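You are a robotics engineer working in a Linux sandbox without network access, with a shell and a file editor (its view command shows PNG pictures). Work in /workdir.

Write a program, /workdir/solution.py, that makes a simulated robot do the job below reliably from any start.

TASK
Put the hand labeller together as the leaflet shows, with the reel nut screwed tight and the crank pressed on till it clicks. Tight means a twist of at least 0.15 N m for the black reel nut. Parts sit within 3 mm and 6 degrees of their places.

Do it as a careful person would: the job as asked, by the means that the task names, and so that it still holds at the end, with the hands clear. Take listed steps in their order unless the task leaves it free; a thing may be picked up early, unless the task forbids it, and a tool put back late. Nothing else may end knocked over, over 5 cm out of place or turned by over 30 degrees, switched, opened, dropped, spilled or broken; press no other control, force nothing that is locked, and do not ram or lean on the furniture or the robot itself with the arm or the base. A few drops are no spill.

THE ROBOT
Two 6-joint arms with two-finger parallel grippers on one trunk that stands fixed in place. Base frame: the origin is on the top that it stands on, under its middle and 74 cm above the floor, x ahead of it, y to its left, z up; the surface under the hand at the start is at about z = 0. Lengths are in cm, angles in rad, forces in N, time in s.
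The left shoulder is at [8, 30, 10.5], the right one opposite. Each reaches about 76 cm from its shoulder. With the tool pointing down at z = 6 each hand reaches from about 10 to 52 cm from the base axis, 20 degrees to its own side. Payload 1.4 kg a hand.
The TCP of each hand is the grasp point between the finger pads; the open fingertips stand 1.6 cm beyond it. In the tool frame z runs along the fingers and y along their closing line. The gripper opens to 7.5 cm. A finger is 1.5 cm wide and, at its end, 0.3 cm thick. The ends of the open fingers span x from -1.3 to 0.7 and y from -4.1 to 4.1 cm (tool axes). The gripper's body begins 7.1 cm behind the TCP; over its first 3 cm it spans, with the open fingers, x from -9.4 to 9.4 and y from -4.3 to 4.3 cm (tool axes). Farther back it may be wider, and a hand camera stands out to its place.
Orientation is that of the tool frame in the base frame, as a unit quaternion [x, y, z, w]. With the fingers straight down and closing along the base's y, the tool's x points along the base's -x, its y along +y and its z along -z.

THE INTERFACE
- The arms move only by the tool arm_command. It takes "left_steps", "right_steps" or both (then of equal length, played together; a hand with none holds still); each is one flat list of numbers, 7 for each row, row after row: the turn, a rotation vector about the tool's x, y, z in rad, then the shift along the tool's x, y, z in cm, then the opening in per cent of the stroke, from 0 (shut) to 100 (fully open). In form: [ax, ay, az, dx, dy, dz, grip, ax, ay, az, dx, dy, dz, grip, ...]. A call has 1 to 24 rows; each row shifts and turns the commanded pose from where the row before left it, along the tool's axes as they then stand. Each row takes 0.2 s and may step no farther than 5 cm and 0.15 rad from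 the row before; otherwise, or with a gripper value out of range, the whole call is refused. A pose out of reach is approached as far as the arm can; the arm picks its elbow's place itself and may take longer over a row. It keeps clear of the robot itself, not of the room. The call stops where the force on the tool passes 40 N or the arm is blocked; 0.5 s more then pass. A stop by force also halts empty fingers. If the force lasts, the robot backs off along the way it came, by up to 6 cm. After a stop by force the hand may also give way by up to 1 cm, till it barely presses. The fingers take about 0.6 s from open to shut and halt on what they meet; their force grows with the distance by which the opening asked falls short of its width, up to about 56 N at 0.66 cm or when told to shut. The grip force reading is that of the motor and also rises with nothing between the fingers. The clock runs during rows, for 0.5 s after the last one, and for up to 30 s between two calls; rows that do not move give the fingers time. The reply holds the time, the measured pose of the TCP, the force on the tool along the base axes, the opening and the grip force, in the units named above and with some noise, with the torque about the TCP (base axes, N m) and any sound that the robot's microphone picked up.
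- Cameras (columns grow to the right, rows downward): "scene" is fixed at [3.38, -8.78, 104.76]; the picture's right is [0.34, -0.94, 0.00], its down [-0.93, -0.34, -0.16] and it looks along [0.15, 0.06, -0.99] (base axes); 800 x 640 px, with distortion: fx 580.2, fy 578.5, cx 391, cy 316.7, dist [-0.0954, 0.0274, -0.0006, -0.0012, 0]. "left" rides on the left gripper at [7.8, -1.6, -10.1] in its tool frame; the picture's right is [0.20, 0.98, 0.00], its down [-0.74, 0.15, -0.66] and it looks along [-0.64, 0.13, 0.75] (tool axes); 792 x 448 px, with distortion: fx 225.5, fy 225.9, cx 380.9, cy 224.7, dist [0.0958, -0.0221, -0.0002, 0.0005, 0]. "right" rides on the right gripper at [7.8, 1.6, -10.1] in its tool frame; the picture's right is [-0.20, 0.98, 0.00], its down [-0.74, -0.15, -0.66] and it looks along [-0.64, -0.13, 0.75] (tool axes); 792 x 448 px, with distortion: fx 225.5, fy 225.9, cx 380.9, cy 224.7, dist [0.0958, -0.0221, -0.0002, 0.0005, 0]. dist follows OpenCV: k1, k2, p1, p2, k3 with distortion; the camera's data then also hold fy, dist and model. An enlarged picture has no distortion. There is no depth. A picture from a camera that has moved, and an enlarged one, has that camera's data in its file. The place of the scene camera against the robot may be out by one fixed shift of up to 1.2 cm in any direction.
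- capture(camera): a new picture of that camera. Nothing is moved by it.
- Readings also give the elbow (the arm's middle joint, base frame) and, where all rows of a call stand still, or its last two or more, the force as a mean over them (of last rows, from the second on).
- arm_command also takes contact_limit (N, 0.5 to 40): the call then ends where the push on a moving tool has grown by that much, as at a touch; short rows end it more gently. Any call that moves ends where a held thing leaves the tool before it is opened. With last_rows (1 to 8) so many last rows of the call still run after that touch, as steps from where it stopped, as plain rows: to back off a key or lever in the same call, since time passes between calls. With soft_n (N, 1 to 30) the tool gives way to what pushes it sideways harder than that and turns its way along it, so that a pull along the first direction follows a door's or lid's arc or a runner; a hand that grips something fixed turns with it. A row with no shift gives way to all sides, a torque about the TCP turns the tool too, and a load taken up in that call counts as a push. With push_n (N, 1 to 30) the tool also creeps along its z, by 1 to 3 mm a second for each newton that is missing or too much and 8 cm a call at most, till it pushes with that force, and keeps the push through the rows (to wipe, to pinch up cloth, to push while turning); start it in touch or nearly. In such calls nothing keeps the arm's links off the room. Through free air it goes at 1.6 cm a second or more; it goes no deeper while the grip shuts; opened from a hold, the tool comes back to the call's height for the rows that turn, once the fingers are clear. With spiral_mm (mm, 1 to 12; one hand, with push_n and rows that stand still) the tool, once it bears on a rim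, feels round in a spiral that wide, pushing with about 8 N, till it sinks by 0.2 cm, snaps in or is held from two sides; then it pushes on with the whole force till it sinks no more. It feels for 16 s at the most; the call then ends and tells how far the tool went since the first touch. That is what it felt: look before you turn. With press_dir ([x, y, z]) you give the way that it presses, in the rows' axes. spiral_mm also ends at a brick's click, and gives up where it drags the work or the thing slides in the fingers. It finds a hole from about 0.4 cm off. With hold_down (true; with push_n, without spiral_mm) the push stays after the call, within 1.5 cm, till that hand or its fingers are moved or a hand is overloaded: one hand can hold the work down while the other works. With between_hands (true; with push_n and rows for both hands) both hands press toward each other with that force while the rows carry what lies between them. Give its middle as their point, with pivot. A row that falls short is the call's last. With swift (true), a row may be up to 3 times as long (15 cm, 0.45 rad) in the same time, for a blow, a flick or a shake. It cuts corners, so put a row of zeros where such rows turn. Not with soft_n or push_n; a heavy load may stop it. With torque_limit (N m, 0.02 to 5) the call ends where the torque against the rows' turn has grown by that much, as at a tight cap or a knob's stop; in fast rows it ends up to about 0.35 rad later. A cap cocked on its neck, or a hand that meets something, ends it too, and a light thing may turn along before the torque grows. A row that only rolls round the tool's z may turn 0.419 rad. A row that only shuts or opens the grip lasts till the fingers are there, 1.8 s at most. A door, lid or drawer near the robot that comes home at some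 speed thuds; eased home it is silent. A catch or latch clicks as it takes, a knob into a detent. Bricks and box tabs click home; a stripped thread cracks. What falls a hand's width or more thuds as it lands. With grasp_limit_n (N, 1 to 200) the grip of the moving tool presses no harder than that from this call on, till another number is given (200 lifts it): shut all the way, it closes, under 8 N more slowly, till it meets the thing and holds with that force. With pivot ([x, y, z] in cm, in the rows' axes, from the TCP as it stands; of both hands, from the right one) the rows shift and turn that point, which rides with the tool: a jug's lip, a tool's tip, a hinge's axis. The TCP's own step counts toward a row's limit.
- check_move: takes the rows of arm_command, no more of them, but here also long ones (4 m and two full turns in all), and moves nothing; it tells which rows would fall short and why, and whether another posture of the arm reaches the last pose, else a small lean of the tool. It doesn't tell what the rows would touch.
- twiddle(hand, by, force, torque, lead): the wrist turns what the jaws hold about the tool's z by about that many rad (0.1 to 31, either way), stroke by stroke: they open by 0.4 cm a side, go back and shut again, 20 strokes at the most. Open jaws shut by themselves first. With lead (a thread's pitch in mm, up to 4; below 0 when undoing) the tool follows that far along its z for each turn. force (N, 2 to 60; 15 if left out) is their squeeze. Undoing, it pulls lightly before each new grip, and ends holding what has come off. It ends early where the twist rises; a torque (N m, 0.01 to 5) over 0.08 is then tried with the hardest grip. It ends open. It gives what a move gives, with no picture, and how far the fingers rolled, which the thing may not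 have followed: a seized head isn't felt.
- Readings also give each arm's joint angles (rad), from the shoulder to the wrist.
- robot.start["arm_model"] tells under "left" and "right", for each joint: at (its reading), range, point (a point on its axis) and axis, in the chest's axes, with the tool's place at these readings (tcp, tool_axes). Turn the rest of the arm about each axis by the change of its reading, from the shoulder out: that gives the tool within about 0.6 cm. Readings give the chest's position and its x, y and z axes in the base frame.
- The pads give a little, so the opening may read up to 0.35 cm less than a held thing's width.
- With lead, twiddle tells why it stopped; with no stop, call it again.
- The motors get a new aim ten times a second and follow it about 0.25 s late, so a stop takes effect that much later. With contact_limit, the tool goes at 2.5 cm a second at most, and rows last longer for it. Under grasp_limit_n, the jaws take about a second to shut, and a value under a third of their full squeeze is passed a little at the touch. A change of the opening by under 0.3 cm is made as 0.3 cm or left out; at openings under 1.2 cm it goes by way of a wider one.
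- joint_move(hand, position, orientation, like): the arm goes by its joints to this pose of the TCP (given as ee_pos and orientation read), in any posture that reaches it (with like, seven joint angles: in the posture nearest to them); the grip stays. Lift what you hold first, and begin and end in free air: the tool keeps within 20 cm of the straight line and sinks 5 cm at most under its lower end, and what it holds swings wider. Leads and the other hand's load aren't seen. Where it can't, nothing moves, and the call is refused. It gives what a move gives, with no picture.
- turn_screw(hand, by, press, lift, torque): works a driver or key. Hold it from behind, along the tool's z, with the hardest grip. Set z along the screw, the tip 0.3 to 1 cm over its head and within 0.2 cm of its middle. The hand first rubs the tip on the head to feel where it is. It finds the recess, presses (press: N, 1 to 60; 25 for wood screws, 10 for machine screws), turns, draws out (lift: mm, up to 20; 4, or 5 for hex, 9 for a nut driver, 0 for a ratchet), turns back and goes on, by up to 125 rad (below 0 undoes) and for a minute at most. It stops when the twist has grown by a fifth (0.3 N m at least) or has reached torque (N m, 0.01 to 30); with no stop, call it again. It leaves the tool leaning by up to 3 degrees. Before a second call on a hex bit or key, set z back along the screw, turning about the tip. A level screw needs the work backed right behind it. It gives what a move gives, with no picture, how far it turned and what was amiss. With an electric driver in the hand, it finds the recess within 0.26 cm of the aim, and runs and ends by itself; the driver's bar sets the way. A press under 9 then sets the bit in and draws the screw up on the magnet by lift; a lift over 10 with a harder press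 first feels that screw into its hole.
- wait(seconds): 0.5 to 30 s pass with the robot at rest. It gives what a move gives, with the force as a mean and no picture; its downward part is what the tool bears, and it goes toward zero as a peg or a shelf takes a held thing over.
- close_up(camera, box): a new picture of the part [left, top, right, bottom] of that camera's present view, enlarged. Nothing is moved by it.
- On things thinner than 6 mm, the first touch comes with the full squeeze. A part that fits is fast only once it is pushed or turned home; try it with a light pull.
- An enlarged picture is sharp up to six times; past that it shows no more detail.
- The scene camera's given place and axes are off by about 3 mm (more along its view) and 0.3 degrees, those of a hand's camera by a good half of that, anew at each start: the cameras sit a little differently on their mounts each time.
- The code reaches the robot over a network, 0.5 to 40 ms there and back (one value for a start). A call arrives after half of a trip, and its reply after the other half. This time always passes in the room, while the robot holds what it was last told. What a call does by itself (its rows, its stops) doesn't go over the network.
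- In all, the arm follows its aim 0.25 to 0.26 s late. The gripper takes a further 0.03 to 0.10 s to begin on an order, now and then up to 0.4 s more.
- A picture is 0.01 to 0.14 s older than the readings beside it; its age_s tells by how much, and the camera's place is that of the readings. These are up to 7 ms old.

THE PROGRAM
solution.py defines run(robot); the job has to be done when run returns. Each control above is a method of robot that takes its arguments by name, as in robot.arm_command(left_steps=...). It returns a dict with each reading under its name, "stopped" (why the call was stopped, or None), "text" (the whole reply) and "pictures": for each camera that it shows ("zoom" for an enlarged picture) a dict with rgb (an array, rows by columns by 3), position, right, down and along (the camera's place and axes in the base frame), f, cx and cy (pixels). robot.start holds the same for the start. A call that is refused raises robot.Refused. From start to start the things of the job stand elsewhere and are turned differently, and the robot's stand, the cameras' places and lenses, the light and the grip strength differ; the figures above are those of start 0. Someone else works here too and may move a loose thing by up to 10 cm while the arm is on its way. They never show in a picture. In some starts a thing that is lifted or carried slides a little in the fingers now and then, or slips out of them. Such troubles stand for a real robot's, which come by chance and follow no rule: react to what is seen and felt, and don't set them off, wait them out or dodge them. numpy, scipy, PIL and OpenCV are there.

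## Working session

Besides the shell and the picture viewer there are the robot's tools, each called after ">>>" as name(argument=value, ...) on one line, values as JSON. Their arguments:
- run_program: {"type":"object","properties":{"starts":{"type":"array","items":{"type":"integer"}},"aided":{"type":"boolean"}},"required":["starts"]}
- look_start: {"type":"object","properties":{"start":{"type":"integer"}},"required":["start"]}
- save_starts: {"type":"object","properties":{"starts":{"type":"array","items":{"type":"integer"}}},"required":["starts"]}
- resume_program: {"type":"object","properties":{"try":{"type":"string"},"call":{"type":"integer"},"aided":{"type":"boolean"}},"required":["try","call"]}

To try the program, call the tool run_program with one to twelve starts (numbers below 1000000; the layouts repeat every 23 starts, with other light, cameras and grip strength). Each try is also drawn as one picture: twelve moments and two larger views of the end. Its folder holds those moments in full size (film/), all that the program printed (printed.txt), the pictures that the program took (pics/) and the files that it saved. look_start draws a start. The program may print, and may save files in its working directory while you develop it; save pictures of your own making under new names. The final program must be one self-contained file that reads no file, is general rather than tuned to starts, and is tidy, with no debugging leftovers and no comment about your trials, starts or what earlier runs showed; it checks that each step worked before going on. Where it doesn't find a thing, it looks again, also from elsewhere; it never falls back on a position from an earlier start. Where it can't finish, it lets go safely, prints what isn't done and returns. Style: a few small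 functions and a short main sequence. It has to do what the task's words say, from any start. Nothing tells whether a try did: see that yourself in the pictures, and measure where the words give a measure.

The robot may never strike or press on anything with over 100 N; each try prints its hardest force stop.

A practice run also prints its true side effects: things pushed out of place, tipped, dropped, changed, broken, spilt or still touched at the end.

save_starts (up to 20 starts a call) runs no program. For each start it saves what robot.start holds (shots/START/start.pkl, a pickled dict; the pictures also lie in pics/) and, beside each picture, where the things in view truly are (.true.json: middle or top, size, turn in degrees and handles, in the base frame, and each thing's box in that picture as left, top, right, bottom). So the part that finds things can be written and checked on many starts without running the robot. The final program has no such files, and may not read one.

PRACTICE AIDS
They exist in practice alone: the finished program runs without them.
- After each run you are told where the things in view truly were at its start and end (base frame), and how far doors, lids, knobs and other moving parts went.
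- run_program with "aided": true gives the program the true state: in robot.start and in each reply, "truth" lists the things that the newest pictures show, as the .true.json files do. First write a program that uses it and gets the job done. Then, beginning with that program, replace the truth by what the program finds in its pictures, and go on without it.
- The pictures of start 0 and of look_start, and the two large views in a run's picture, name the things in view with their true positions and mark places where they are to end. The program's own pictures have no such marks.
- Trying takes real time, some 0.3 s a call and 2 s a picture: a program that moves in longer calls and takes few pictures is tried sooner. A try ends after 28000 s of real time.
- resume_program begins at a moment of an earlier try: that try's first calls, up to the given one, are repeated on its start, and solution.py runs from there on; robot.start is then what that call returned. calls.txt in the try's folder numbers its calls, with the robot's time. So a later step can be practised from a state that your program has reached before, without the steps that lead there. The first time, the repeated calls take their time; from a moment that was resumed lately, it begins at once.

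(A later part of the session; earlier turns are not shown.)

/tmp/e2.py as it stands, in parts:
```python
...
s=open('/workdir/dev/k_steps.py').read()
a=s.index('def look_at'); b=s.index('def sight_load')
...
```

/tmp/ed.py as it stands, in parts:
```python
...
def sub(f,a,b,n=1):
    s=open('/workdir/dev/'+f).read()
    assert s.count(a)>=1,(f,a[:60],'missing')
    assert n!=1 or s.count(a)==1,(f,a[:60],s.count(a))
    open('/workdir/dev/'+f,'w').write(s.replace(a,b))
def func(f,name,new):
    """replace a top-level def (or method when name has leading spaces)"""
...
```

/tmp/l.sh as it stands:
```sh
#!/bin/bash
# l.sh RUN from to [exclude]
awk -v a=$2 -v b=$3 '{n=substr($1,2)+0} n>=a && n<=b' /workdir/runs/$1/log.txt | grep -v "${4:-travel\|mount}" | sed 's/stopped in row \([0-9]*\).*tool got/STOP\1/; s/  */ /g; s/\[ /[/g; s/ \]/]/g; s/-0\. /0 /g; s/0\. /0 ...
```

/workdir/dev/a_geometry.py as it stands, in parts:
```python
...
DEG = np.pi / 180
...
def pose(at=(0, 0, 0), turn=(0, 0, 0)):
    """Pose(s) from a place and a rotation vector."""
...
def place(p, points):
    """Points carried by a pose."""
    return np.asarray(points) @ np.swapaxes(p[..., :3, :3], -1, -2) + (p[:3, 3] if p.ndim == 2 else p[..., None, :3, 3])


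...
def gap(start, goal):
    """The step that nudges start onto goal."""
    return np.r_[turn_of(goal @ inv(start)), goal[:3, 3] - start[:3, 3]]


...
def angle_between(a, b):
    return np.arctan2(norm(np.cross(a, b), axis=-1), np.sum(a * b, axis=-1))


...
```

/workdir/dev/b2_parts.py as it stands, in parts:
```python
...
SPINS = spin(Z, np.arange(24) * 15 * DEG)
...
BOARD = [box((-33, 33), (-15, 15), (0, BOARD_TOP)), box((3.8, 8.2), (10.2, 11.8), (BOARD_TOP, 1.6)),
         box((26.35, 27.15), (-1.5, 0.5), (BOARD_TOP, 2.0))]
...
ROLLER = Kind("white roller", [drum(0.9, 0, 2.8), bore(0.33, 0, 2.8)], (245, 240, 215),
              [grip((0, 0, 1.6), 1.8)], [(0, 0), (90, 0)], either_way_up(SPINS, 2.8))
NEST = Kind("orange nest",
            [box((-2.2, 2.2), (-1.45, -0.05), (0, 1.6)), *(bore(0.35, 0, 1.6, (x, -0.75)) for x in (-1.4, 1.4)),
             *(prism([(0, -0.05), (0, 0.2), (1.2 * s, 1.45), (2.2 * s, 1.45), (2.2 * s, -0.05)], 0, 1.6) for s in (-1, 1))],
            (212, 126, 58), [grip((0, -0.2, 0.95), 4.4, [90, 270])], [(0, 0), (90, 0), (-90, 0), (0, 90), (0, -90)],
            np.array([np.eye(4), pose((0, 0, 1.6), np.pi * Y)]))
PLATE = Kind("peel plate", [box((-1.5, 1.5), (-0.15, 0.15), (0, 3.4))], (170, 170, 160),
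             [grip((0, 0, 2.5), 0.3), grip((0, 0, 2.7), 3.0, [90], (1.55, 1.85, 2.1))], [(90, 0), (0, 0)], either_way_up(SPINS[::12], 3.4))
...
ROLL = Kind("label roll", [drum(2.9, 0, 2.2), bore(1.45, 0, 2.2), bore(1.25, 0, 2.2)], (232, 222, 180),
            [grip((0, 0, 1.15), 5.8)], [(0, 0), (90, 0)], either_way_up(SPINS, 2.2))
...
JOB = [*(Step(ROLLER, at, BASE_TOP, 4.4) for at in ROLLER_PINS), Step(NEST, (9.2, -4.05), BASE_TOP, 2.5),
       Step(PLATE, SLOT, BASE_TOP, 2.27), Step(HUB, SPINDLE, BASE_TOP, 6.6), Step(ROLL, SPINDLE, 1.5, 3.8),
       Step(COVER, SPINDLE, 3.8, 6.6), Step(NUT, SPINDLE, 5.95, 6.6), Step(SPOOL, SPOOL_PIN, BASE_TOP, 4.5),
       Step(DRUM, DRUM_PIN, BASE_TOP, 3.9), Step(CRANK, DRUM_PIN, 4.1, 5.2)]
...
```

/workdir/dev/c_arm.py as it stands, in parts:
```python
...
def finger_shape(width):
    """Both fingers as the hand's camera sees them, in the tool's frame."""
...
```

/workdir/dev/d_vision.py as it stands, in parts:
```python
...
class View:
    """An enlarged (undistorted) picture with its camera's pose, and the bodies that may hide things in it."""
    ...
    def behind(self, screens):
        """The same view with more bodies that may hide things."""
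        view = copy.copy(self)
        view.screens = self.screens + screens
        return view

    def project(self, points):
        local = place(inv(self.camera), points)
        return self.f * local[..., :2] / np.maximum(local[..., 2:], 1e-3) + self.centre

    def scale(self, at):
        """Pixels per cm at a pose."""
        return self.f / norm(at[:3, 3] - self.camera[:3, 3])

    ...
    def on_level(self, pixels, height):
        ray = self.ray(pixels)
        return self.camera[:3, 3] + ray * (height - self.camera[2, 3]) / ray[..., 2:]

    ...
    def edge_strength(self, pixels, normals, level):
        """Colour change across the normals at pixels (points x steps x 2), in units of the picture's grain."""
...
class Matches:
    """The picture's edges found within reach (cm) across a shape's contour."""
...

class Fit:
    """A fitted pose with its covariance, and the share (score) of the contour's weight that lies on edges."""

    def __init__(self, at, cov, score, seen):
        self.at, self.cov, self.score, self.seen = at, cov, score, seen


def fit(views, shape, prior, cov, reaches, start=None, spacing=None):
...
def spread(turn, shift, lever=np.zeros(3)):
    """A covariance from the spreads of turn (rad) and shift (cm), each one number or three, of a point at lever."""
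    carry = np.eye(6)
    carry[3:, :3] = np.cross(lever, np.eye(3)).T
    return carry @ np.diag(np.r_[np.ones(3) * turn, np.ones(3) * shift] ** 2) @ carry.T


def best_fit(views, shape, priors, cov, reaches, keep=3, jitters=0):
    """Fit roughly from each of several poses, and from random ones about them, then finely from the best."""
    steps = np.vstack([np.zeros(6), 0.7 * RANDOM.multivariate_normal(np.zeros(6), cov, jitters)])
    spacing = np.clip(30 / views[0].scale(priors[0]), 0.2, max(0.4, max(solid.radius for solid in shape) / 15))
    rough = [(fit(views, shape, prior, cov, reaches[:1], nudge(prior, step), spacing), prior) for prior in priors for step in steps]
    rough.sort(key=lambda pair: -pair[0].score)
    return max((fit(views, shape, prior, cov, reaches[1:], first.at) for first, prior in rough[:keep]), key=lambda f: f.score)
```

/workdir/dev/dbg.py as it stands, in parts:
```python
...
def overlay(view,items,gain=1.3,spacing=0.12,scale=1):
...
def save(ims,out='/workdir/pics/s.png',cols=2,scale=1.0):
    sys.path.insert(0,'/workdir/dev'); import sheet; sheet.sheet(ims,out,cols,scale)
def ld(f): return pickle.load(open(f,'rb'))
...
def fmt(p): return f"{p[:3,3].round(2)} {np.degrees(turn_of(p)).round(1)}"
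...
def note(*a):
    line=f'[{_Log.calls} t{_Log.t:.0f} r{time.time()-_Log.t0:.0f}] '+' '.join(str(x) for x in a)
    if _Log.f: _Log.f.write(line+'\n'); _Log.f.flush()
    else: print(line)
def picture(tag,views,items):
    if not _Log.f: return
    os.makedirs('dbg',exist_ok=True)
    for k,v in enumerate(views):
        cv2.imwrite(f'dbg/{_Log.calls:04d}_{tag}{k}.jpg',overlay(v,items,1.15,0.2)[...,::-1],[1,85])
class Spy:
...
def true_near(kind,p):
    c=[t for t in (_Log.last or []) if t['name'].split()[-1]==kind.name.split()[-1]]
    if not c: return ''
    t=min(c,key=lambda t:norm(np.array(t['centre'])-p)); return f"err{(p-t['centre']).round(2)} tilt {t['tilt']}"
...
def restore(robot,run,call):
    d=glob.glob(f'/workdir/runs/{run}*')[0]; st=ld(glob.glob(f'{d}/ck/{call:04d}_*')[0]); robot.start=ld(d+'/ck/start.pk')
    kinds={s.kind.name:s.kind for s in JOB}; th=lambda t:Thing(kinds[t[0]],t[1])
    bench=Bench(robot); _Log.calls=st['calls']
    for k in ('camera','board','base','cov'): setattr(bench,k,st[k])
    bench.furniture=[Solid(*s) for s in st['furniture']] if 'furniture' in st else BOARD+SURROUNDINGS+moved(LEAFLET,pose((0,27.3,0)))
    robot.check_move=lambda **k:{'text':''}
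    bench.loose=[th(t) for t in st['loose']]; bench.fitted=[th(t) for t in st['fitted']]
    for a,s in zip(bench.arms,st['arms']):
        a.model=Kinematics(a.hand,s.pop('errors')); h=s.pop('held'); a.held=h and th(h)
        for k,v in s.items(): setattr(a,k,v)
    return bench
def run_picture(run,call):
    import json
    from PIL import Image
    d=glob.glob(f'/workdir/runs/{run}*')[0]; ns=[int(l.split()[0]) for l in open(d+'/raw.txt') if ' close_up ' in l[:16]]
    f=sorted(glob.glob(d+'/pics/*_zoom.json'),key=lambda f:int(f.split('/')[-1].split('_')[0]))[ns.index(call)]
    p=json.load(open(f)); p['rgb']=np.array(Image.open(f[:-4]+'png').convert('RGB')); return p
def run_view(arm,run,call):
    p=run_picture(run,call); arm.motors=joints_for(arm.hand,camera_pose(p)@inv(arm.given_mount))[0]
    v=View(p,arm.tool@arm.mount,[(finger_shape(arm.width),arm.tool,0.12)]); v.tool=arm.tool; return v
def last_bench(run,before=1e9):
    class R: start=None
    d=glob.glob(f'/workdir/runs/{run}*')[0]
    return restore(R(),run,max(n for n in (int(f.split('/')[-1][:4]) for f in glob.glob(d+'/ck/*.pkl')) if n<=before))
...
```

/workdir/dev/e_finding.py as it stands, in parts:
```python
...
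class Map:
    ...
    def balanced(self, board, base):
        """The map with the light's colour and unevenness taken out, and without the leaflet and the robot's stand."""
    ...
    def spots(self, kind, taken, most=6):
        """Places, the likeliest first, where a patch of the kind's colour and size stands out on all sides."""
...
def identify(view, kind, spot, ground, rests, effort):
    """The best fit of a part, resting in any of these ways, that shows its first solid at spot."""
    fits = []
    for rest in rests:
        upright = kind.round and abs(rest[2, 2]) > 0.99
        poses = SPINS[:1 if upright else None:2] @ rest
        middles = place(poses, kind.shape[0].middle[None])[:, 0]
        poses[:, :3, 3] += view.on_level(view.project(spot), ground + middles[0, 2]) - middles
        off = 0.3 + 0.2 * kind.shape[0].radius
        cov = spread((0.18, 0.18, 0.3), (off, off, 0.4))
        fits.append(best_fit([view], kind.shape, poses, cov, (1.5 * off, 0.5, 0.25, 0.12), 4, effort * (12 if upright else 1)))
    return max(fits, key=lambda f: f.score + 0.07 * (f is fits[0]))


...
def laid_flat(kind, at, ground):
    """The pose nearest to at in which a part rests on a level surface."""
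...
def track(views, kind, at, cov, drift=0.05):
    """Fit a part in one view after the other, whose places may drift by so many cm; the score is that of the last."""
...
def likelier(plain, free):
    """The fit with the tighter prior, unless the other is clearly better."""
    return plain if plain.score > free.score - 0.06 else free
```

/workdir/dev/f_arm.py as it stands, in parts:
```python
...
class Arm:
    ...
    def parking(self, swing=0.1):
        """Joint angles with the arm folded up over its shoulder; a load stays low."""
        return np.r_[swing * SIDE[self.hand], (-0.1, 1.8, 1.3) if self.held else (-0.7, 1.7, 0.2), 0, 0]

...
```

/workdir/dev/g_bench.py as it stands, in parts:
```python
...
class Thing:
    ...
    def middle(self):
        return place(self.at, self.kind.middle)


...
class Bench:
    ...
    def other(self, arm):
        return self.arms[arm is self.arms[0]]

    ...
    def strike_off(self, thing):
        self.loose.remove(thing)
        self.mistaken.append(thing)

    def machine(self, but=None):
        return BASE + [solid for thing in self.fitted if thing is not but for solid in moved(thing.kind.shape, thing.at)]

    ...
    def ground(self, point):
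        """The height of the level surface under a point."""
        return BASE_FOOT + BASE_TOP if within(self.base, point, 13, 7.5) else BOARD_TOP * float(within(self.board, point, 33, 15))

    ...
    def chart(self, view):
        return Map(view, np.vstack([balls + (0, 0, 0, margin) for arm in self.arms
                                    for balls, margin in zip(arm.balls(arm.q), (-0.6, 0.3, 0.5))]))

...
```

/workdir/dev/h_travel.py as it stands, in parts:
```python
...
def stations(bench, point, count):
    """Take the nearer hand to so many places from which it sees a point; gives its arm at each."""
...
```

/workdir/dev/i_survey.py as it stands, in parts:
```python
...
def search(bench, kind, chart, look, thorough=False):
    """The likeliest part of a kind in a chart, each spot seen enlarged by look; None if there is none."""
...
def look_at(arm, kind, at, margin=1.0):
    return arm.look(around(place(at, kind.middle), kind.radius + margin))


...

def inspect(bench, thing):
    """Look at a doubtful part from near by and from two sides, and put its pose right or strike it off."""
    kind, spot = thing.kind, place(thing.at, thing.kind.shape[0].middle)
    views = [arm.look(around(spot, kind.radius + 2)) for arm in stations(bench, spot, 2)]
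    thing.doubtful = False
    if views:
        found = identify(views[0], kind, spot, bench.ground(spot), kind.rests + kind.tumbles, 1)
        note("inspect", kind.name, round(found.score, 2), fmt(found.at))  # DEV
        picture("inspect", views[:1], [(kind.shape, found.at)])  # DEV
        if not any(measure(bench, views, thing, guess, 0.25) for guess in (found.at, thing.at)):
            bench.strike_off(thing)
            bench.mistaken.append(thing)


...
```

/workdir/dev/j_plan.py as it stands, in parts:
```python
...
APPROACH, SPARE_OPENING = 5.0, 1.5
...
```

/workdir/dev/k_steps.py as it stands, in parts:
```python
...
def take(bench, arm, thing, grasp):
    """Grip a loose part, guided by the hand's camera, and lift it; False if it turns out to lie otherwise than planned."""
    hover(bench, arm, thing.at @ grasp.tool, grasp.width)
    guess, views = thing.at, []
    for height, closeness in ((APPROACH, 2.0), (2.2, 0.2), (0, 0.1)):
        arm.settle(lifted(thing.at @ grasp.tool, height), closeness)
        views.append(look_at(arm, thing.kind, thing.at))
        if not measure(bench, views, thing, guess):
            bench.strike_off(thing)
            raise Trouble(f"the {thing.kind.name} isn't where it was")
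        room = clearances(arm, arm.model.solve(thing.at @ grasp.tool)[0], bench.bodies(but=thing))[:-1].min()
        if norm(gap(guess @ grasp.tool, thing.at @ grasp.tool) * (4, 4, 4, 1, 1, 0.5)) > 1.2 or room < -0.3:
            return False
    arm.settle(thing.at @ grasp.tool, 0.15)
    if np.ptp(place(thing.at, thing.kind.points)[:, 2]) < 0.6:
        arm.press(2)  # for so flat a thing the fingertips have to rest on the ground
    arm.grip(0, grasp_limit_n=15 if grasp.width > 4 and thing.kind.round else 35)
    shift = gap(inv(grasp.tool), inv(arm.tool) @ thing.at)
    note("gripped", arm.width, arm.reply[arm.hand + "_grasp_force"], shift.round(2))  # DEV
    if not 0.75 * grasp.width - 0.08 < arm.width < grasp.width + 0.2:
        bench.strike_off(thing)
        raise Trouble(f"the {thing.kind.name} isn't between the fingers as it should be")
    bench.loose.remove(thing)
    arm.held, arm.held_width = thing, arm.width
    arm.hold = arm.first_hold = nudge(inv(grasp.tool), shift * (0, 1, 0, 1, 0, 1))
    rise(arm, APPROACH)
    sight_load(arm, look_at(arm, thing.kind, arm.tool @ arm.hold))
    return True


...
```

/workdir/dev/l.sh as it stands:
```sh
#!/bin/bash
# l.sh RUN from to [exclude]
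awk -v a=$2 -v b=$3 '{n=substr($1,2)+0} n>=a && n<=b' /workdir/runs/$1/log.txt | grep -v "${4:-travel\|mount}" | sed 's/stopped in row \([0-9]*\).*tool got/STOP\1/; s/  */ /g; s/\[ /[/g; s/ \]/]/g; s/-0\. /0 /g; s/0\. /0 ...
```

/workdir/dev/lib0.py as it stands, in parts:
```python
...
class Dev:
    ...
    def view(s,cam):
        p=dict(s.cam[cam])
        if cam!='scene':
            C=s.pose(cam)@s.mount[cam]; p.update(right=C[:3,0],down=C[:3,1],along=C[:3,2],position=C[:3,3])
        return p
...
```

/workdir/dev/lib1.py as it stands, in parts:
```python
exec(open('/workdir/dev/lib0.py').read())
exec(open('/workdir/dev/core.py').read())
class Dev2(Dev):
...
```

View /workdir/pics/s.png

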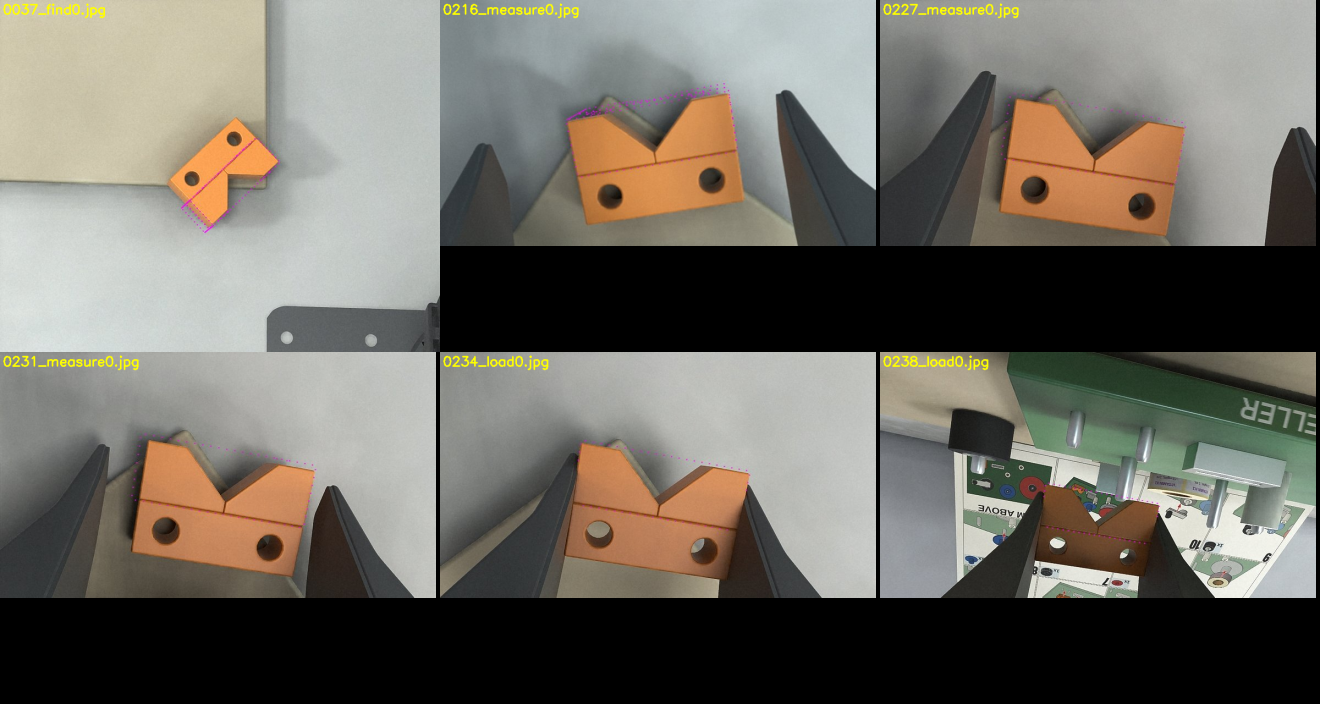

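```bash
cd /workdir && cat dev/core.py dev/ed.py && cat > /tmp/id1.py <<'E'
import sys,re
sys.argv=sys.argv[:]
exec(open('/workdir/dev/core.py').read())
kinds={s.kind.name:s.kind for s in JOB}
def parse(s): return np.array([float(x) for x in s.split()])
def each(view,kind,spot,ground,rests,effort):
    return [identify(view,kind,spot,ground,[r],effort) for r in rests]
for run in sys.argv[1:]:
    d=glob.glob(f'/workdir/runs/{run}*')[0]; L=open(d+'/log.txt').read().splitlines()
    found={}; arm=None; first=False
    for l in L:
        call=int(l[1:].split()[0])
        m=re.search(r'\] search (.*?) [\d.]+ \[(.*?)\] \[(.*?)\]',l)
        if m: found.setdefault(m[1],[]).append(pose(parse(m[2]),parse(m[3])*DEG))
        m=re.search(r'\] plan (.*?) cost \S+ (\w+)',l)
        if m: hand=m[2]; first=True
        m=re.search(r'\] measure (.*?) flat (\S+) free (\S+) seen (\d+) \[(.*?)\].*?(err.*)?$',l)
        if m and first:
            first=False; kind=kinds[m[1]]
            if m[1] not in found: continue
            at=min(found[m[1]],key=lambda a:norm(place(a,kind.middle)-parse(m[5])))
            if norm(place(at,kind.middle)-parse(m[5]))>4: continue
            b=last_bench(run,call); a=b.arms[hand=='right']
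            w=[x for x in open(d+'/raw.txt') if int(x.split()[0])<call and ' w' in x and hand+'_steps' in x][-1]; a.width=float(re.search(r' w([\d.]+)',w)[1])
            v=run_view(a,run,call); spot=place(at,kind.shape[0].middle); t=time.time()
            fs=each(v,kind,spot,b.ground(spot),kind.rests,1)
            print(run,call,kind.name,m[2],m[3],m[4],'|',' '.join(f"{f.score:.2f}x{f.seen:.0f}={f.seen*(f.score-.3):.0f}(t{angle_between(f.at[:3,2],Z)/DEG:.0f})" for f in fs),l[l.find('tilt'):],f'{time.time()-t:.1f}s',flush=True)
E
(python3 /tmp/id1.py 027_start9 027_start0 > /tmp/a.txt 2>&1 & python3 /tmp/id1.py 027_start4 027_start6 > /tmp/b.txt 2>&1; wait); cat /tmp/a.txt /tmp/b.txt | cut -c5-
```

```text
import glob as _g
for _f in sorted(_g.glob('/workdir/dev/[a-z]_*.py')+_g.glob('/workdir/dev/[a-z][0-9]_*.py'),key=lambda f:f.split('/')[-1].split('_')[0])+['/workdir/dev/dbg.py']: exec(compile(open(_f).read(),_f.split('/')[-1],'exec'))
import sys
def sub(f,a,b,n=1):
    s=open('/workdir/dev/'+f).read()
    assert s.count(a)>=1,(f,a[:60],'missing')
    assert n!=1 or s.count(a)==1,(f,a[:60],s.count(a))
    open('/workdir/dev/'+f,'w').write(s.replace(a,b))
def func(f,name,new):
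    """replace a top-level def (or method when name has leading spaces)"""
    import re
    s=open('/workdir/dev/'+f).read(); ind=len(name)-len(name.lstrip())
    m=re.search(r'^'+' '*ind+r'(def|class) '+name.strip()+r'\b',s,re.M); assert m,(f,name)
    e=re.search(r'\n+(?=^ {0,%d}\S)'%ind,s[m.end():],re.M)
    end=m.end()+e.start() if e else len(s.rstrip('\n'))
    new=new.strip('\n')
    if new: s=s[:m.start()]+new+s[end:]
    else: s=s[:m.start()].rstrip('\n')+s[end:]
    open('/workdir/dev/'+f,'w').write(s)
start9 91 white roller 0.83 0.83 91 | 0.83x90=48(t0) 0.27x67=-2(t90) tilt 0 0.2s
start9 163 white roller 0.79 0.80 93 | 0.34x96=4(t4) 0.79x100=49(t90) tilt 90 0.2s
start9 216 orange nest 0.41 0.68 92 | 0.43x183=24(t4) 0.56x92=24(t95) 0.62x72=23(t95) 0.40x103=11(t90) 0.38x154=12(t83) tilt 0 0.8s
start9 227 orange nest 0.51 0.27 67 | 0.43x186=24(t7) 0.55x103=26(t93) 0.68x105=40(t93) 0.31x93=1(t87) 0.45x81=12(t89) tilt 0 0.8s
start9 547 orange nest 0.75 0.76 168 | 0.80x168=84(t0) 0.47x201=34(t87) 0.41x187=21(t89) 0.21x242=-23(t84) 0.21x235=-22(t96) tilt 0 0.8s
start9 586 grey hub 0.75 0.74 185 | 0.75x186=83(t0) 0.29x125=-1(t149) 0.23x149=-10(t171) tilt 0 0.4s
start9 610 label roll 0.74 0.74 227 | 0.78x228=111(t0) 0.18x290=-34(t99) tilt 0 0.3s
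start9 645 red cover 0.80 0.79 199 | 0.80x204=102(t0) 0.74x151=66(t180) tilt 0 0.2s
start9 668 black nut 0.56 0.58 103 | 0.70x104=42(t1) 0.36x109=6(t69) 0.39x170=15(t175) tilt 0 0.3s
start9 794 blue spool 0.77 0.77 153 | 0.79x155=76(t0) 0.21x107=-9(t124) 0.27x125=-4(t167) tilt 0 0.4s
start9 824 black drum 0.78 0.78 176 | 0.80x178=88(t0) 0.23x121=-8(t96) 0.33x127=4(t150) tilt 0 0.4s
start9 853 crank 0.54 0.58 130 | 0.37x57=4(t91) 0.42x53=6(t86) 0.54x134=32(t3) tilt 0 0.5s
start0 55 white roller 0.78 0.78 98 | 0.81x102=52(t0) 0.28x112=-2(t84) tilt 0 0.2s
start0 86 white roller 0.75 0.87 44 | 0.87x44=25(t0) 0.23x87=-6(t95) tilt 0 0.2s
start0 111 orange nest 0.72 0.73 163 | 0.76x163=74(t0) 0.38x184=14(t93) 0.25x172=-8(t96) 0.27x157=-4(t78) 0.49x148=28(t86) tilt 0 0.8s
start0 217 grey hub 0.74 0.73 174 | 0.74x175=77(t0) 0.31x109=1(t148) 0.29x135=-2(t168) tilt 0 0.4s
start0 242 label roll 0.75 0.76 205 | 0.78x205=99(t0) 0.17x98=-13(t95) tilt 0 0.3s
start0 265 red cover 0.27 0.74 182 | 0.75x182=81(t6) 0.72x134=56(t174) tilt 6 0.2s
start0 292 black nut 0.59 0.60 105 | 0.71x107=44(t2) 0.38x109=9(t67) 0.40x169=17(t179) tilt 0 0.3s
start0 420 blue spool 0.81 0.81 158 | 0.81x160=82(t0) 0.28x120=-3(t117) 0.15x128=-19(t178) tilt 0 0.3s
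start0 443 black drum 0.79 0.79 176 | 0.80x175=88(t0) 0.12x172=-31(t94) 0.40x169=17(t153) tilt 0 0.4s
start0 473 crank 0.27 0.71 138 | 0.63x134=44(t113) 0.19x92=-10(t100) 0.21x100=-9(t4) tilt 113 0.5s
start4 55 white roller 0.84 0.84 96 | 0.84x92=50(t0) 0.29x93=-1(t85) tilt 0 0.2s
start4 82 white roller 0.83 0.83 100 | 0.84x98=53(t0) 0.25x93=-4(t89) tilt 0 0.2s
start4 106 orange nest 0.75 0.75 175 | 0.80x178=89(t1) 0.39x197=18(t87) 0.42x194=23(t91) 0.21x159=-14(t77) 0.22x220=-18(t80) tilt 0 0.8s
start4 168 orange nest 0.71 0.72 183 | 0.78x183=87(t1) 0.22x206=-17(t104) 0.20x192=-19(t80) 0.41x149=17(t77) 0.52x159=34(t87) tilt 0 0.7s
start4 244 grey hub 0.24 0.75 182 | 0.77x178=84(t11) 0.21x114=-10(t150) 0.31x138=2(t165) tilt 11 0.3s
start4 269 label roll 0.80 0.80 197 | 0.82x198=102(t0) 0.22x241=-19(t89) tilt 0 0.3s
start4 295 red cover 0.79 0.79 173 | 0.79x176=86(t0) 0.79x132=64(t180) tilt 0 0.2s
start4 325 black nut 0.63 0.64 112 | 0.70x111=44(t1) 0.38x113=10(t82) 0.40x177=17(t180) tilt 0 0.3s
start4 510 blue spool 0.82 0.82 189 | 0.83x188=101(t0) 0.23x144=-10(t119) 0.13x149=-25(t177) tilt 0 0.4s
start4 534 black drum 0.80 0.80 156 | 0.81x155=79(t0) 0.20x154=-16(t91) 0.34x153=6(t142) tilt 0 0.4s
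start4 554 crank 0.59 0.63 99 | 0.63x97=32(t93) 0.22x145=-12(t96) 0.22x76=-6(t1) tilt 94 0.4s
start6 57 white roller 0.06 0.07 88 | 0.09x90=-19(t3) 0.08x93=-20(t88) tilt 0 0.2s
start6 71 white roller 0.83 0.83 91 | 0.85x90=50(t0) 0.25x60=-3(t88) tilt 0 0.2s
start6 93 white roller 0.82 0.84 94 | 0.85x94=52(t0) 0.29x93=-1(t93) tilt 0 0.2s
start6 115 orange nest 0.74 0.76 176 | 0.80x175=88(t1) 0.43x202=26(t86) 0.47x216=37(t94) 0.35x94=5(t89) 0.43x229=30(t89) tilt 0 0.8s
start6 164 grey hub 0.78 0.78 181 | 0.78x180=86(t0) 0.25x123=-6(t140) 0.30x147=1(t172) tilt 0 0.4s
start6 184 label roll 0.76 0.76 192 | 0.78x190=92(t0) 0.15x217=-33(t81) tilt 0 0.3s
start6 213 red cover 0.80 0.80 170 | 0.79x168=83(t0) 0.75x130=58(t180) tilt 0 0.2s
start6 237 black nut 0.61 0.59 103 | 0.72x105=44(t1) 0.25x106=-5(t85) 0.41x165=19(t180) tilt 0 0.4s
start6 371 blue spool 0.17 0.79 195 | 0.80x194=96(t17) 0.33x138=4(t115) 0.34x142=6(t176) tilt 17 0.4s
start6 397 black drum 0.79 0.79 160 | 0.80x156=79(t0) 0.25x108=-6(t95) 0.32x151=3(t144) tilt 0 0.4s
start6 450 crank 0.54 0.53 87 | 0.61x87=27(t93) 0.30x90=0(t92) 0.21x76=-7(t1) tilt 94 0.5s
```

```bash
cd /workdir && cat > /tmp/id2.py <<'E'
exec(open('/workdir/dev/core.py').read())
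run='027_start9'; b=last_bench(run,88)
print(open(glob.glob(f'/workdir/runs/{run}*')[0]+'/raw.txt').read().splitlines()[33][:200])
for a in b.arms: a.motors=a.parking()
ch=b.chart(View(run_picture(run,34),b.camera)).balanced(b.board,b.base)
v=View(run_picture(run,37),b.camera)
for spot in ch.spots(NEST,[],2):
    print(spot,b.ground(spot))
    for eff in (1,1,5):
        fs=[identify(v,NEST,spot,b.ground(spot),[r],eff) for r in NEST.rests]
        print(' '.join(f"{f.score:.2f}x{f.seen:.0f}={f.seen*(f.score-.3):.0f}(t{angle_between(f.at[:3,2],Z)/DEG:.0f})" for f in fs), place(fs[0].at,NEST.middle))
    break
save([overlay(v,[(NEST.shape,f.at)],1.1,0.08) for f in fs[:3]],cols=3,scale=.55)
E
python3 /tmp/id2.py
```

```text
34 close_up {'camera': 'scene', 'box': [0, 0, 800, 640]} 
[ 15.5  -17.75   1.6 ] 0.8
0.71x154=64(t1) 0.31x125=2(t82) 0.58x83=23(t90) 0.62x148=47(t90) 0.58x90=25(t91) [ 15.579 -17.815   1.58 ]
0.53x162=37(t1) 0.61x124=38(t90) 0.23x127=-9(t87) 0.48x109=20(t91) 0.58x90=25(t91) [ 16.63  -16.753   1.668]
0.72x143=60(t1) 0.53x126=28(t91) 0.69x130=51(t90) 0.48x109=20(t91) 0.58x90=25(t91) [ 15.572 -17.81    1.619]
```

```bash
cd /workdir && /tmp/l.sh 027_start4 103 170 "mount" 200; sed -n '104,116p' runs/027_start4/raw.txt | cut -c1-260
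```

```text
[103 t123] plan orange nest cost 5.8 right lean 10 grip 4.4 seat tilt 7
[103 t123] travel right 0 [-0.64 -0.58 2.46 1.23 -0.11 1.88]
[106 t131] measure orange nest flat 0.75 free 0.75 seen 175 [20.72 -33.83 0.81] free-flat [-0.01 -0.01 0 0.02 -0.01 0.03] err[0.01 -0.02 0.01] tilt 0
[113 t136] TROUBLE the arm doesn't get there
[117 t140] travel right 0 [-0.1 -0.7 1.7 0.2 0 0.]
[121 t146] base [32.96 -9.55 1.12] [0.3 -0.4 -90.8] 0.56
[126 t146] search crank 0.59 [33.08 -26.01 1.79] [61.3 -86.5 -78.8] err[0.04 -0.06 -0.13] tilt 94
[166 t146] plan orange nest cost 7.7 right lean 0 grip 4.4 HALT [12. -9. 0.] [0 0 -90.] tilt 1
[166 t146] travel right 0 [-0.08 -0.28 2.26 1.17 0 -0.71]
[168 t157] measure orange nest flat 0.71 free 0.72 seen 183 [20.65 -33.78 0.75] free-flat [-0.01 0 0 0.01 0 -0.01] err[-0.06 0.02 -0.05] tilt 0
[170 t159] measure orange nest flat 0.68 free 0.68 seen 202 [20.7 -33.71 0.73] free-flat [0 0 0 0.01 0 -0.01] err[-0.01 0.1 -0.07] tilt 0
104 arm_command {'right_steps': (16, [0.03, 0.01, 1.68, 0.88, -15.85, -4.6], 79)} -> [27.36, -23.52, 12.21] F[1.4, 1.1, 1.3] T[0.0, 0.0, 0.0] w5.89 g0.1 None ["right joints allow a turn about the tool's z of: [1.047, -3.316]"]
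105 arm_command {'right_steps': (16, [-0.02, 0.02, 1.62, -10.28, -4.94, 3.04], 79)} -> [21.21, -33.18, 8.53] F[0.0, -0.9, 0.8] T[0.01, 0.03, 0.07] w5.89 g0.0 None ["right hand out of reach, approached as far as the arm can: row 16 (row 16: the arm would meet t
106 close_up {'camera': 'right', 'box': [301, 117, 462, 208]} 
107 arm_command {'right_steps': (5, [-0.01, 0.05, -0.01, -0.66, 0.36, 3.45], 79)} -> [21.2, -33.18, 8.52] F[0.1, 0.1, 1.2] T[0.0, 0.02, 0.01] w5.89 g0.1 None ["right hand out of reach, approached as far as the arm can: row 1 (row 1: the arm would meet the robo
108 arm_command {'right_steps': (5, [-0.0, 0.05, -0.01, -0.47, 0.43, 3.47], 79)} -> [21.2, -33.18, 8.52] F[-0.6, -1.0, 0.6] T[0.01, -0.02, 0.02] w5.89 g0.0 None ["right hand out of reach, approached as far as the arm can: row 1 (row 1: the arm would meet the r
109 arm_command {'right_steps': (5, [-0.0, 0.05, -0.01, -0.47, 0.43, 3.47], 79)} -> [21.2, -33.18, 8.52] F[-0.4, 0.6, 1.3] T[0.0, 0.01, 0.02] w5.89 g0.1 None ["right hand out of reach, approached as far as the arm can: row 1 (row 1: the arm would meet the robo
110 arm_command {'right_steps': (5, [-0.0, 0.05, -0.01, -0.47, 0.43, 3.47], 79)} -> [21.2, -33.18, 8.52] F[-0.1, 0.5, 1.1] T[0.04, 0.02, 0.03] w5.89 g0.0 None ["right hand out of reach, approached as far as the arm can: row 1 (row 1: the arm would meet the rob
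111 arm_command {'right_steps': (5, [-0.0, 0.05, -0.01, -0.47, 0.43, 3.47], 79)} -> [21.2, -33.18, 8.51] F[0.0, -0.3, 0.4] T[-0.02, 0.01, 0.01] w5.89 g0.1 None ["right hand out of reach, approached as far as the arm can: row 1 (row 1: the arm would meet the ro
112 arm_command {'right_steps': (5, [-0.0, 0.05, -0.01, -0.47, 0.43, 3.46], 79)} -> [21.2, -33.18, 8.51] F[0.7, 0.1, 1.8] T[0.0, 0.06, 0.02] w5.89 g0.0 None ["right hand out of reach, approached as far as the arm can: row 1 (row 1: the arm would meet the robot
113 arm_command {'right_steps': (5, [-0.0, 0.05, -0.01, -0.47, 0.43, 3.46], 79)} -> [21.19, -33.17, 8.51] F[0.1, 0.7, 0.7] T[0.01, 0.0, 0.0] w5.89 g0.0 None ["right hand out of reach, approached as far as the arm can: row 1 (row 1: the arm would meet the robot
114 arm_command {'left_steps': (1, [0.0, 0.0, 0.0, 0.0, 0.0, 0.0], 67)} -> [31.89, 33.44, 53.33] F[0.5, -0.4, -0.4] T[0.01, 0.0, -0.01] w4.94 g0.1 None ["left joints allow a turn about the tool's z of: [1.92, -1.92]"]
115 arm_command {'left_steps': (1, [0.0, 0.0, 0.0, 0.0, -0.0, 0.0], 67)} -> [31.89, 33.44, 53.33] F[-0.4, -0.3, -0.3] T[-0.02, 0.02, -0.02] w4.94 g0.0 None ["left joints allow a turn about the tool's z of: [1.92, -1.92]"]
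116 arm_command {'right_steps': (1, [0.0, 0.0, 0.0, 0.0, 0.0, 0.0], 79)} -> [21.19, -33.17, 8.5] F[0.1, 0.9, 0.6] T[0.0, 0.01, 0.03] w5.89 g0.1 None ["right joints allow a turn about the tool's z of: [0.0, -4.363]"]
```

```bash
cd /workdir && cat > /tmp/e1.py <<'E'
exec(open('/workdir/dev/ed.py').read())
func('d_vision.py','Fit','''
class Fit:
    """A fitted pose with its covariance; score is the share of the contour that lies on edges, merit grows with its length."""

    def __init__(self, at, cov, score, seen):
        self.at, self.cov, self.score, self.seen, self.merit = at, cov, score, seen, seen * (score - 0.25)
''')
sub('d_vision.py','rough.sort(key=lambda pair: -pair[0].score)','rough.sort(key=lambda pair: -pair[0].merit)')
sub('d_vision.py','for first, prior in rough[:keep]), key=lambda f: f.score)','for first, prior in rough[:keep]), key=lambda f: f.merit)')
sub('e_finding.py','''(1.5 * off, 0.5, 0.25, 0.12), 4, effort * (12 if upright else 1)))
    return max(fits, key=lambda f: f.score + 0.07 * (f is fits[0]))
''','''(1.5 * off, 0.5, 0.25, 0.12), 4 + 2 * effort, effort * (12 if upright else 1)))
    return first_unless_outdone(fits, 0.15)


def first_unless_outdone(fits, share):
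    """The first of several fits, unless another has more merit by this share."""
    return max(fits, key=lambda f: f.merit + share * abs(f.merit) * (f is fits[0]))
''')
func('i_survey.py','measure','''
def measure(bench, views, thing, guess, rests=(), drift=0.05):
    """Set a loose part's pose by the hand's views of it: near the guess and lying flat, unless they clearly show
    it tilted or in another of these rests."""
    hiding = [(bench.machine(), bench.base, 0.2), (BOARD[1:], bench.board, 0.1)]
    hiding += [(other.kind.shape, other.at, 0.3) for other in bench.loose if other is not thing]
    views, kind, fits = [view.behind(hiding) for view in views], thing.kind, []
    spot = place(guess, kind.shape[0].middle)
    for at in [guess] + ([identify(views[0], kind, spot, bench.ground(spot), rests, 3).at] if rests else []):
        flat = laid_flat(kind, at, bench.ground(place(at, kind.middle)))
        plain = track(views, kind, flat, spread((0.012, 0.012, 0.1), (0.4, 0.4, 0.1)), drift)
        free = track(views, kind, at, spread(0.12, 0.4, at[:3, :3] @ kind.middle), drift)
        fits.append(likelier(plain, free))
        note("measure", kind.name, f"flat {plain.score:.2f} free {free.score:.2f} seen {fits[-1].seen:.0f}", fits[-1].at[:3, 3].round(2), "free-flat", gap(plain.at, free.at).round(2), true_near(kind, place(fits[-1].at, kind.middle)))  # DEV
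    found = first_unless_outdone(fits, 0.3)
    if found is not fits[0]: note("OTHER REST")  # DEV
    picture("measure", views[-1:], [(kind.shape, found.at)])  # DEV
    if found.score > 0.33:
        thing.at = found.at
    return found.score > 0.33
''')
func('i_survey.py','inspect','''
def inspect(bench, thing):
    """Look at a doubtful part from near by and from two sides, and put its pose right or strike it off."""
    kind = thing.kind
    views = [look_at(arm, kind, thing.at, 2) for arm in stations(bench, thing.middle, 2)]
    thing.doubtful = False
    if views and not measure(bench, views, thing, thing.at, kind.rests + kind.tumbles, 0.25):
        bench.strike_off(thing)
        bench.mistaken.append(thing)
''')
sub('k_steps.py','if not measure(bench, views, thing, guess):','if not measure(bench, views, thing, guess, thing.kind.rests * (height == APPROACH)):')
E
python3 /tmp/e1.py && sed -i 's/for eff in (1,1,5)/for eff in (1,1,1,1,3,3,5)/' /tmp/id2.py && python3 /tmp/id2.py && sed -i 's/kind.rests,1)/kind.rests,3)/; s/score-.3/score-.25/' /tmp/id1.py && python3 /tmp/id1.py 027_start9 | head -6
```

```text
34 close_up {'camera': 'scene', 'box': [0, 0, 800, 640]} 
[ 15.5  -17.75   1.6 ] 0.8
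0.71x154=64(t1) 0.31x125=2(t82) 0.58x83=23(t90) 0.62x148=47(t90) 0.54x152=36(t97) [ 15.579 -17.815   1.58 ]
0.53x162=37(t1) 0.61x124=38(t90) 0.24x125=-8(t92) 0.52x161=36(t79) 0.54x152=36(t97) [ 16.63  -16.753   1.668]
0.72x154=64(t1) 0.55x95=24(t89) 0.54x82=20(t91) 0.47x132=22(t89) 0.58x90=25(t91) [ 15.578 -17.815   1.581]
0.69x150=59(t1) 0.33x136=4(t98) 0.50x104=21(t89) 0.48x109=20(t91) 0.54x152=36(t97) [ 15.577 -17.819   1.578]
0.69x150=59(t1) 0.64x134=45(t90) 0.52x130=29(t90) 0.51x154=33(t89) 0.54x152=36(t97) [ 15.577 -17.819   1.579]
0.70x150=60(t1) 0.63x134=44(t90) 0.70x126=50(t90) 0.50x106=21(t91) 0.58x90=25(t91) [ 15.578 -17.819   1.574]
0.71x170=70(t1) 0.63x133=44(t90) 0.69x130=51(t90) 0.54x153=37(t91) 0.51x136=28(t94) [ 15.573 -17.819   1.599]
027_start9 91 white roller 0.83 0.83 91 | 0.84x90=53(t0) 0.33x87=7(t89) tilt 0 0.5s
027_start9 163 white roller 0.79 0.80 93 | 0.36x94=10(t5) 0.79x100=54(t90) tilt 90 0.5s
027_start9 216 orange nest 0.41 0.68 92 | 0.43x183=33(t4) 0.58x91=30(t84) 0.63x75=29(t88) 0.41x225=37(t91) 0.44x161=31(t90) tilt 0 1.5s
027_start9 227 orange nest 0.51 0.27 67 | 0.43x193=34(t7) 0.60x119=42(t93) 0.75x188=93(t93) 0.41x148=24(t87) 0.58x95=32(t91) tilt 0 1.4s
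027_start9 547 orange nest 0.75 0.76 168 | 0.80x168=92(t0) 0.52x230=61(t87) 0.43x191=34(t91) 0.47x223=50(t88) 0.33x193=15(t104) tilt 0 1.5s
027_start9 586 grey hub 0.75 0.74 185 | 0.74x186=91(t0) 0.31x121=7(t144) 0.22x157=-5(t170) tilt 0 0.7sTraceback (most recent call last):
  File "/tmp/id1.py", line 27, in <module>
    print(run,call,kind.name,m[2],m[3],m[4],'|',' '.join(f"{f.score:.2f}x{f.seen:.0f}={f.seen*(f.score-.25):.0f}(t{angle_between(f.at[:3,2],Z)/DEG:.0f})" for f in fs),l[l.find('tilt'):],f'{time.time()-t:.1f}s',flush=True)
    ~~~~~^^^^^^^^^^^^^^^^^^^^^^^^^^^^^^^^^^^^^^^^^^^^^^^^^^^^^^^^^^^^^^^^^^^^^^^^^^^^^^^^^^^^^^^^^^^^^^^^^^^^^^^^^^^^^^^^^^^^^^^^^^^^^^^^^^^^^^^^^^^^^^^^^^^^^^^^^^^^^^^^^^^^^^^^^^^^^^^^^^^^^^^^^^^^^^^^^^^^^^^^^^^^^^^^^^^^
BrokenPipeError: [Errno 32] Broken pipe
Exception ignored on flushing sys.stdout:
BrokenPipeError: [Errno 32] Broken pipe
```

```bash
cd /workdir && cat > /tmp/mkcases.py <<'E'
import sys,re
exec(open('/workdir/dev/core.py').read())
kinds={s.kind.name:s.kind for s in JOB}
def parse(s): return np.array([float(x) for x in s.split()])
cases=[]
for d in sorted(glob.glob('/workdir/runs/02[257]_*')):
    run=d.split('/')[-1]; L=open(d+'/log.txt').read().splitlines(); R=open(d+'/raw.txt').read().splitlines()
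    first=False
    for l in L:
        call=int(l[1:].split()[0])
        m=re.search(r'\] plan (.*?) cost \S+ (\w+)',l)
        if m: hand=m[2]; first=True
        m=re.search(r'\] measure (.*?) flat (\S+) free (\S+) seen (\d+) \[(.*?)\].*err\[(.*?)\] tilt (\d+)',l)
        if m and first:
            first=False; kind=kinds[m[1]]
            if max(float(m[2]),float(m[3]))<0.3: continue
            b=last_bench(run,call); a=b.arms[hand=='right']
            w=[x for x in R if int(x.split()[0])<call and ' w' in x and hand+'_steps' in x][-1]; a.width=float(re.search(r' w([\d.]+)',w)[1])
            p=run_picture(run,call); v=run_view(a,run,call)
            # centre of the picture is the guessed middle
            z=parse(m[5])[2]+0.8; mid=v.on_level(v.size/2,max(z,0.5))
            cases.append(dict(tag=f'{run}:{call}',p=p,camera=v.camera,tool=v.tool,width=a.width,kind=kind.name,origin=parse(m[5]),mid=mid,ground=b.ground(mid),tilt=int(m[7]),hand=True))
    # scene views
    b=last_bench(run,100)
    for l in L:
        call=int(l[1:].split()[0])
        m=re.search(r'\] search (.*?) [\d.]+ \[(.*?)\] \[(.*?)\] err\[(.*?)\] tilt (\d+)',l)
        if m and call<70 and norm(parse(m[4]))<1.5:
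            kind=kinds[m[1]]; at=pose(parse(m[2]),parse(m[3])*DEG); mid=place(at,kind.middle)
            for c in range(call,call-5,-1):
                if not R[c-1].split()[1]=='close_up': break
                p=run_picture(run,c); v=View(p,b.camera)
                if norm(v.project(mid)-v.size/2)<0.2*v.size[1] and v.f>2000:
                    cases.append(dict(tag=f'{run}:{c}',p=p,camera=b.camera,kind=kind.name,mid=place(at,kind.shape[0].middle) if kind is not NEST else mid-parse(m[4]),ground=b.ground(mid),tilt=int(m[5]),hand=False)); break
pickle.dump(cases,open('/tmp/cases.pkl','wb')); print(len(cases),sum(c['hand'] for c in cases))
E
python3 /tmp/mkcases.py
```

```text
266 147
```

```bash
cd /workdir && cat > /tmp/idlib.py <<'E'
exec(open('/workdir/dev/core.py').read())
cv2.setNumThreads(1)
kinds={s.kind.name:s.kind for s in JOB}
def view_of(c):
    return View(c['p'],c['camera'],[(finger_shape(c['width']),c['tool'],0.12)] if c['hand'] else [])
SAT=12; STEP=0.16
def slide(view, shape, at, reach):
    match = Matches(view, shape, at, 0.1, 0.35)
    stride = STEP * view.scale(at)
    shifts = np.mgrid[-reach:reach:STEP, -reach:reach:STEP].reshape(2, -1).T * view.scale(at)
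    if not len(match.points): return -1, at
    s = view.edge_strength(match.pixels[:, None] + shifts, match.normals, int(np.clip(np.log2(stride)+LV, 0, 4)))
    merits = match.weights @ (s / (s + SAT) - BIAS)
    best = merits.argmax()
    return merits[best], pose(view.on_level(view.project(at[:3, 3]) + shifts[best], at[2, 3]) - at[:3, 3]) @ at
LV=0; BIAS=0.25; KEEP=4
def identify2(view, kind, spot, ground, rests, reach):
    fits = []
    for rest in rests:
        upright = kind.round and abs(rest[2, 2]) > 0.99
        poses = SPINS[:1 if upright else None] @ rest
        middles = place(poses, kind.shape[0].middle[None])[:, 0]
        poses[:, :3, 3] += view.on_level(view.project(spot), ground + middles[0, 2]) - middles
        slid = sorted((slide(view, kind.shape, at, reach) for at in poses), key=lambda pair: -pair[0])[:KEEP]
        cov = spread((0.18, 0.18, 0.2), (0.3, 0.3, 0.4), rest[:3,:3]@kind.middle*0)
        fits.append(best_fit([view], kind.shape, [at for _, at in slid], cov, (0.6, 0.4, 0.25, 0.12), 3, 8 if upright else 1))
    return first_unless_outdone(fits, 0.15)
def tilt_ok(kind,f,tilt):
    t=angle_between(f.at[:3,2],Z)/DEG
    if kind in (ROLLER,ROLL,NEST,PLATE): t=min(t,180-t); tilt=min(tilt,180-tilt)
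    return abs(t-tilt)<22
E
cat > /tmp/ref.py <<'E'
exec(open('/tmp/idlib.py').read())
cases=ld('/tmp/cases.pkl'); k=int(sys.argv[1]); out={}
for c in cases[k::2]:
    kind=kinds[c['kind']]; v=view_of(c)
    if kind is PLATE: continue
    fs=[identify(v,kind,c['mid'],c['ground'],[r],2) for r in kind.rests]+[identify2(v,kind,c['mid'],c['ground'],[r],2.5) for r in kind.rests]
    good=[f for f in fs if tilt_ok(kind,f,c['tilt'])]
    if not good: print('none',c['tag'],c['kind'],c['tilt']); continue
    f=max(good,key=lambda f:f.merit); out[c['tag']]=(f.at,f.merit,f.score)
    bad=max([g.merit for g in fs if g not in good],default=0)
    if bad>0.8*f.merit or f.score<0.5: print(c['tag'],c['kind'],c['hand'],c['tilt'],f'{f.score:.2f} {f.merit:.0f} bad {bad:.0f}',flush=True)
pickle.dump(out,open(f'/tmp/ref{k}.pkl','wb'))
E
export OMP_NUM_THREADS=1 OPENBLAS_NUM_THREADS=1; time (python3 /tmp/ref.py 0 > /tmp/a.txt 2>&1 & python3 /tmp/ref.py 1 > /tmp/b.txt 2>&1; wait); cat /tmp/a.txt /tmp/b.txt | sort -k2
```

```text
022_start0:43 crank False 114 0.47 26 bad 15
027_start0:43 crank False 114 0.48 27 bad 4
025_start0:41 crank False 114 0.49 28 bad 8
022_start5:43 crank False 98 0.42 20 bad -2
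025_start5:46 crank False 98 0.43 20 bad -0
025_start9:1489 crank True 0 0.30 7 bad 1
027_start9:853 crank True 0 0.36 11 bad 1
025_start0:658 crank True 113 0.23 -2 bad -1
027_start0:473 crank True 113 0.31 9 bad 3
025_start0:677 crank True 94 0.31 6 bad -1
022_start2:550 crank True 94 0.33 7 bad -1
027_start0:492 crank True 94 0.34 7 bad 1
025_start4:1697 crank True 94 0.45 19 bad -4
022_start3:398 crank True 94 0.45 20 bad 8
022_start5:456 crank True 97 0.48 27 bad 3
025_start5:564 crank True 97 0.48 28 bad -0
027_start4:40 grey hub False 11 0.52 53 bad 48
025_start4:45 grey hub False 11 0.52 54 bad 63
027_start4:39 orange nest False 0 0.62 61 bad 53
025_start4:44 orange nest False 0 0.64 64 bad 55
027_start9:37 orange nest False 0 0.68 67 bad 59
022_start2:37 orange nest False 0 0.69 69 bad 66
025_start0:37 orange nest False 0 0.72 60 bad 52
027_start0:38 orange nest False 0 0.76 62 bad 52
027_start9:227 orange nest True 0 0.70 82 bad 95
025_start5:110 orange nest True 0 0.74 81 bad 78
027_start0:111 orange nest True 0 0.76 84 bad 74
025_start0:120 orange nest True 0 0.76 85 bad 68
022_start3:98 orange nest True 0 0.77 100 bad 83
027_start4:189 orange nest True 0 0.78 89 bad 88
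022_start2:118 orange nest True 0 0.79 106 bad 99
real	1m58.036s
user	3m44.914s
sys	0m1.049s
```

```bash
cd /workdir && cat > /tmp/id3.py <<'E'
exec(open('/tmp/idlib.py').read())
cases={c['tag']:c for c in ld('/tmp/cases.pkl')}; ims=[]
for tag in sys.argv[1:]:
    c=cases[tag]; kind=kinds[c['kind']]; v=view_of(c)
    fs=[identify(v,kind,c['mid'],c['ground'],[r],2) for r in kind.rests]+[identify2(v,kind,c['mid'],c['ground'],[r],2.5) for r in kind.rests]
    for ok in (True,False):
        f=max([f for f in fs if tilt_ok(kind,f,c['tilt'])==ok],key=lambda f:f.merit)
        print(tag,ok,f'{f.score:.2f} {f.seen:.0f} {f.merit:.0f}',fmt(f.at),'lowest',place(f.at,kind.points)[:,2].min().round(2),c['ground'])
        ims.append(cv2.resize(overlay(v,[(kind.shape,f.at)],1.1,0.06),(792,448)) if c['hand'] else overlay(v,[(kind.shape,f.at)],1.1,0.06)[96:544,4:796])
save(ims,cols=2,scale=.7)
E
python3 /tmp/id3.py 022_start2:118 027_start9:227 022_start2:37 025_start4:45
```

```text
022_start2:118 True 0.79 197 107 [ 14.89 -12.08  -0.07] [-0.9 -0.3 45.3] lowest -0.09 0.0
022_start2:118 False 0.69 222 99 [ 15.85 -13.03   1.37] [-65.1 -25.9  41.2] lowest -0.05 0.0
027_start9:227 True 0.70 183 82 [ 15.72 -17.5    0.66] [ -1.7 -10.  133.9] lowest 0.39 0.0
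027_start9:227 False 0.74 189 93 [ 15.7  -17.64   0.89] [-82.4  33.6 -37.1] lowest -0.6 0.0
022_start2:37 True 0.69 155 69 [ 25.66 -23.73   0.51] [ -1.3  -0.6 125.3] lowest 0.46 0.8
022_start2:37 False 0.67 158 67 [ 24.09 -24.16   2.02] [-78.   41.7 -43. ] lowest 0.52 0.8
025_start4:45 True 0.54 198 58 [50.18 20.33  1.  ] [ 0.3  9.9 -8.9] lowest 0.28 0.0
025_start4:45 False 0.68 143 61 [49.62 20.29  2.7 ] [-178.5    0.3   16.6] lowest -0.08 0.0
```

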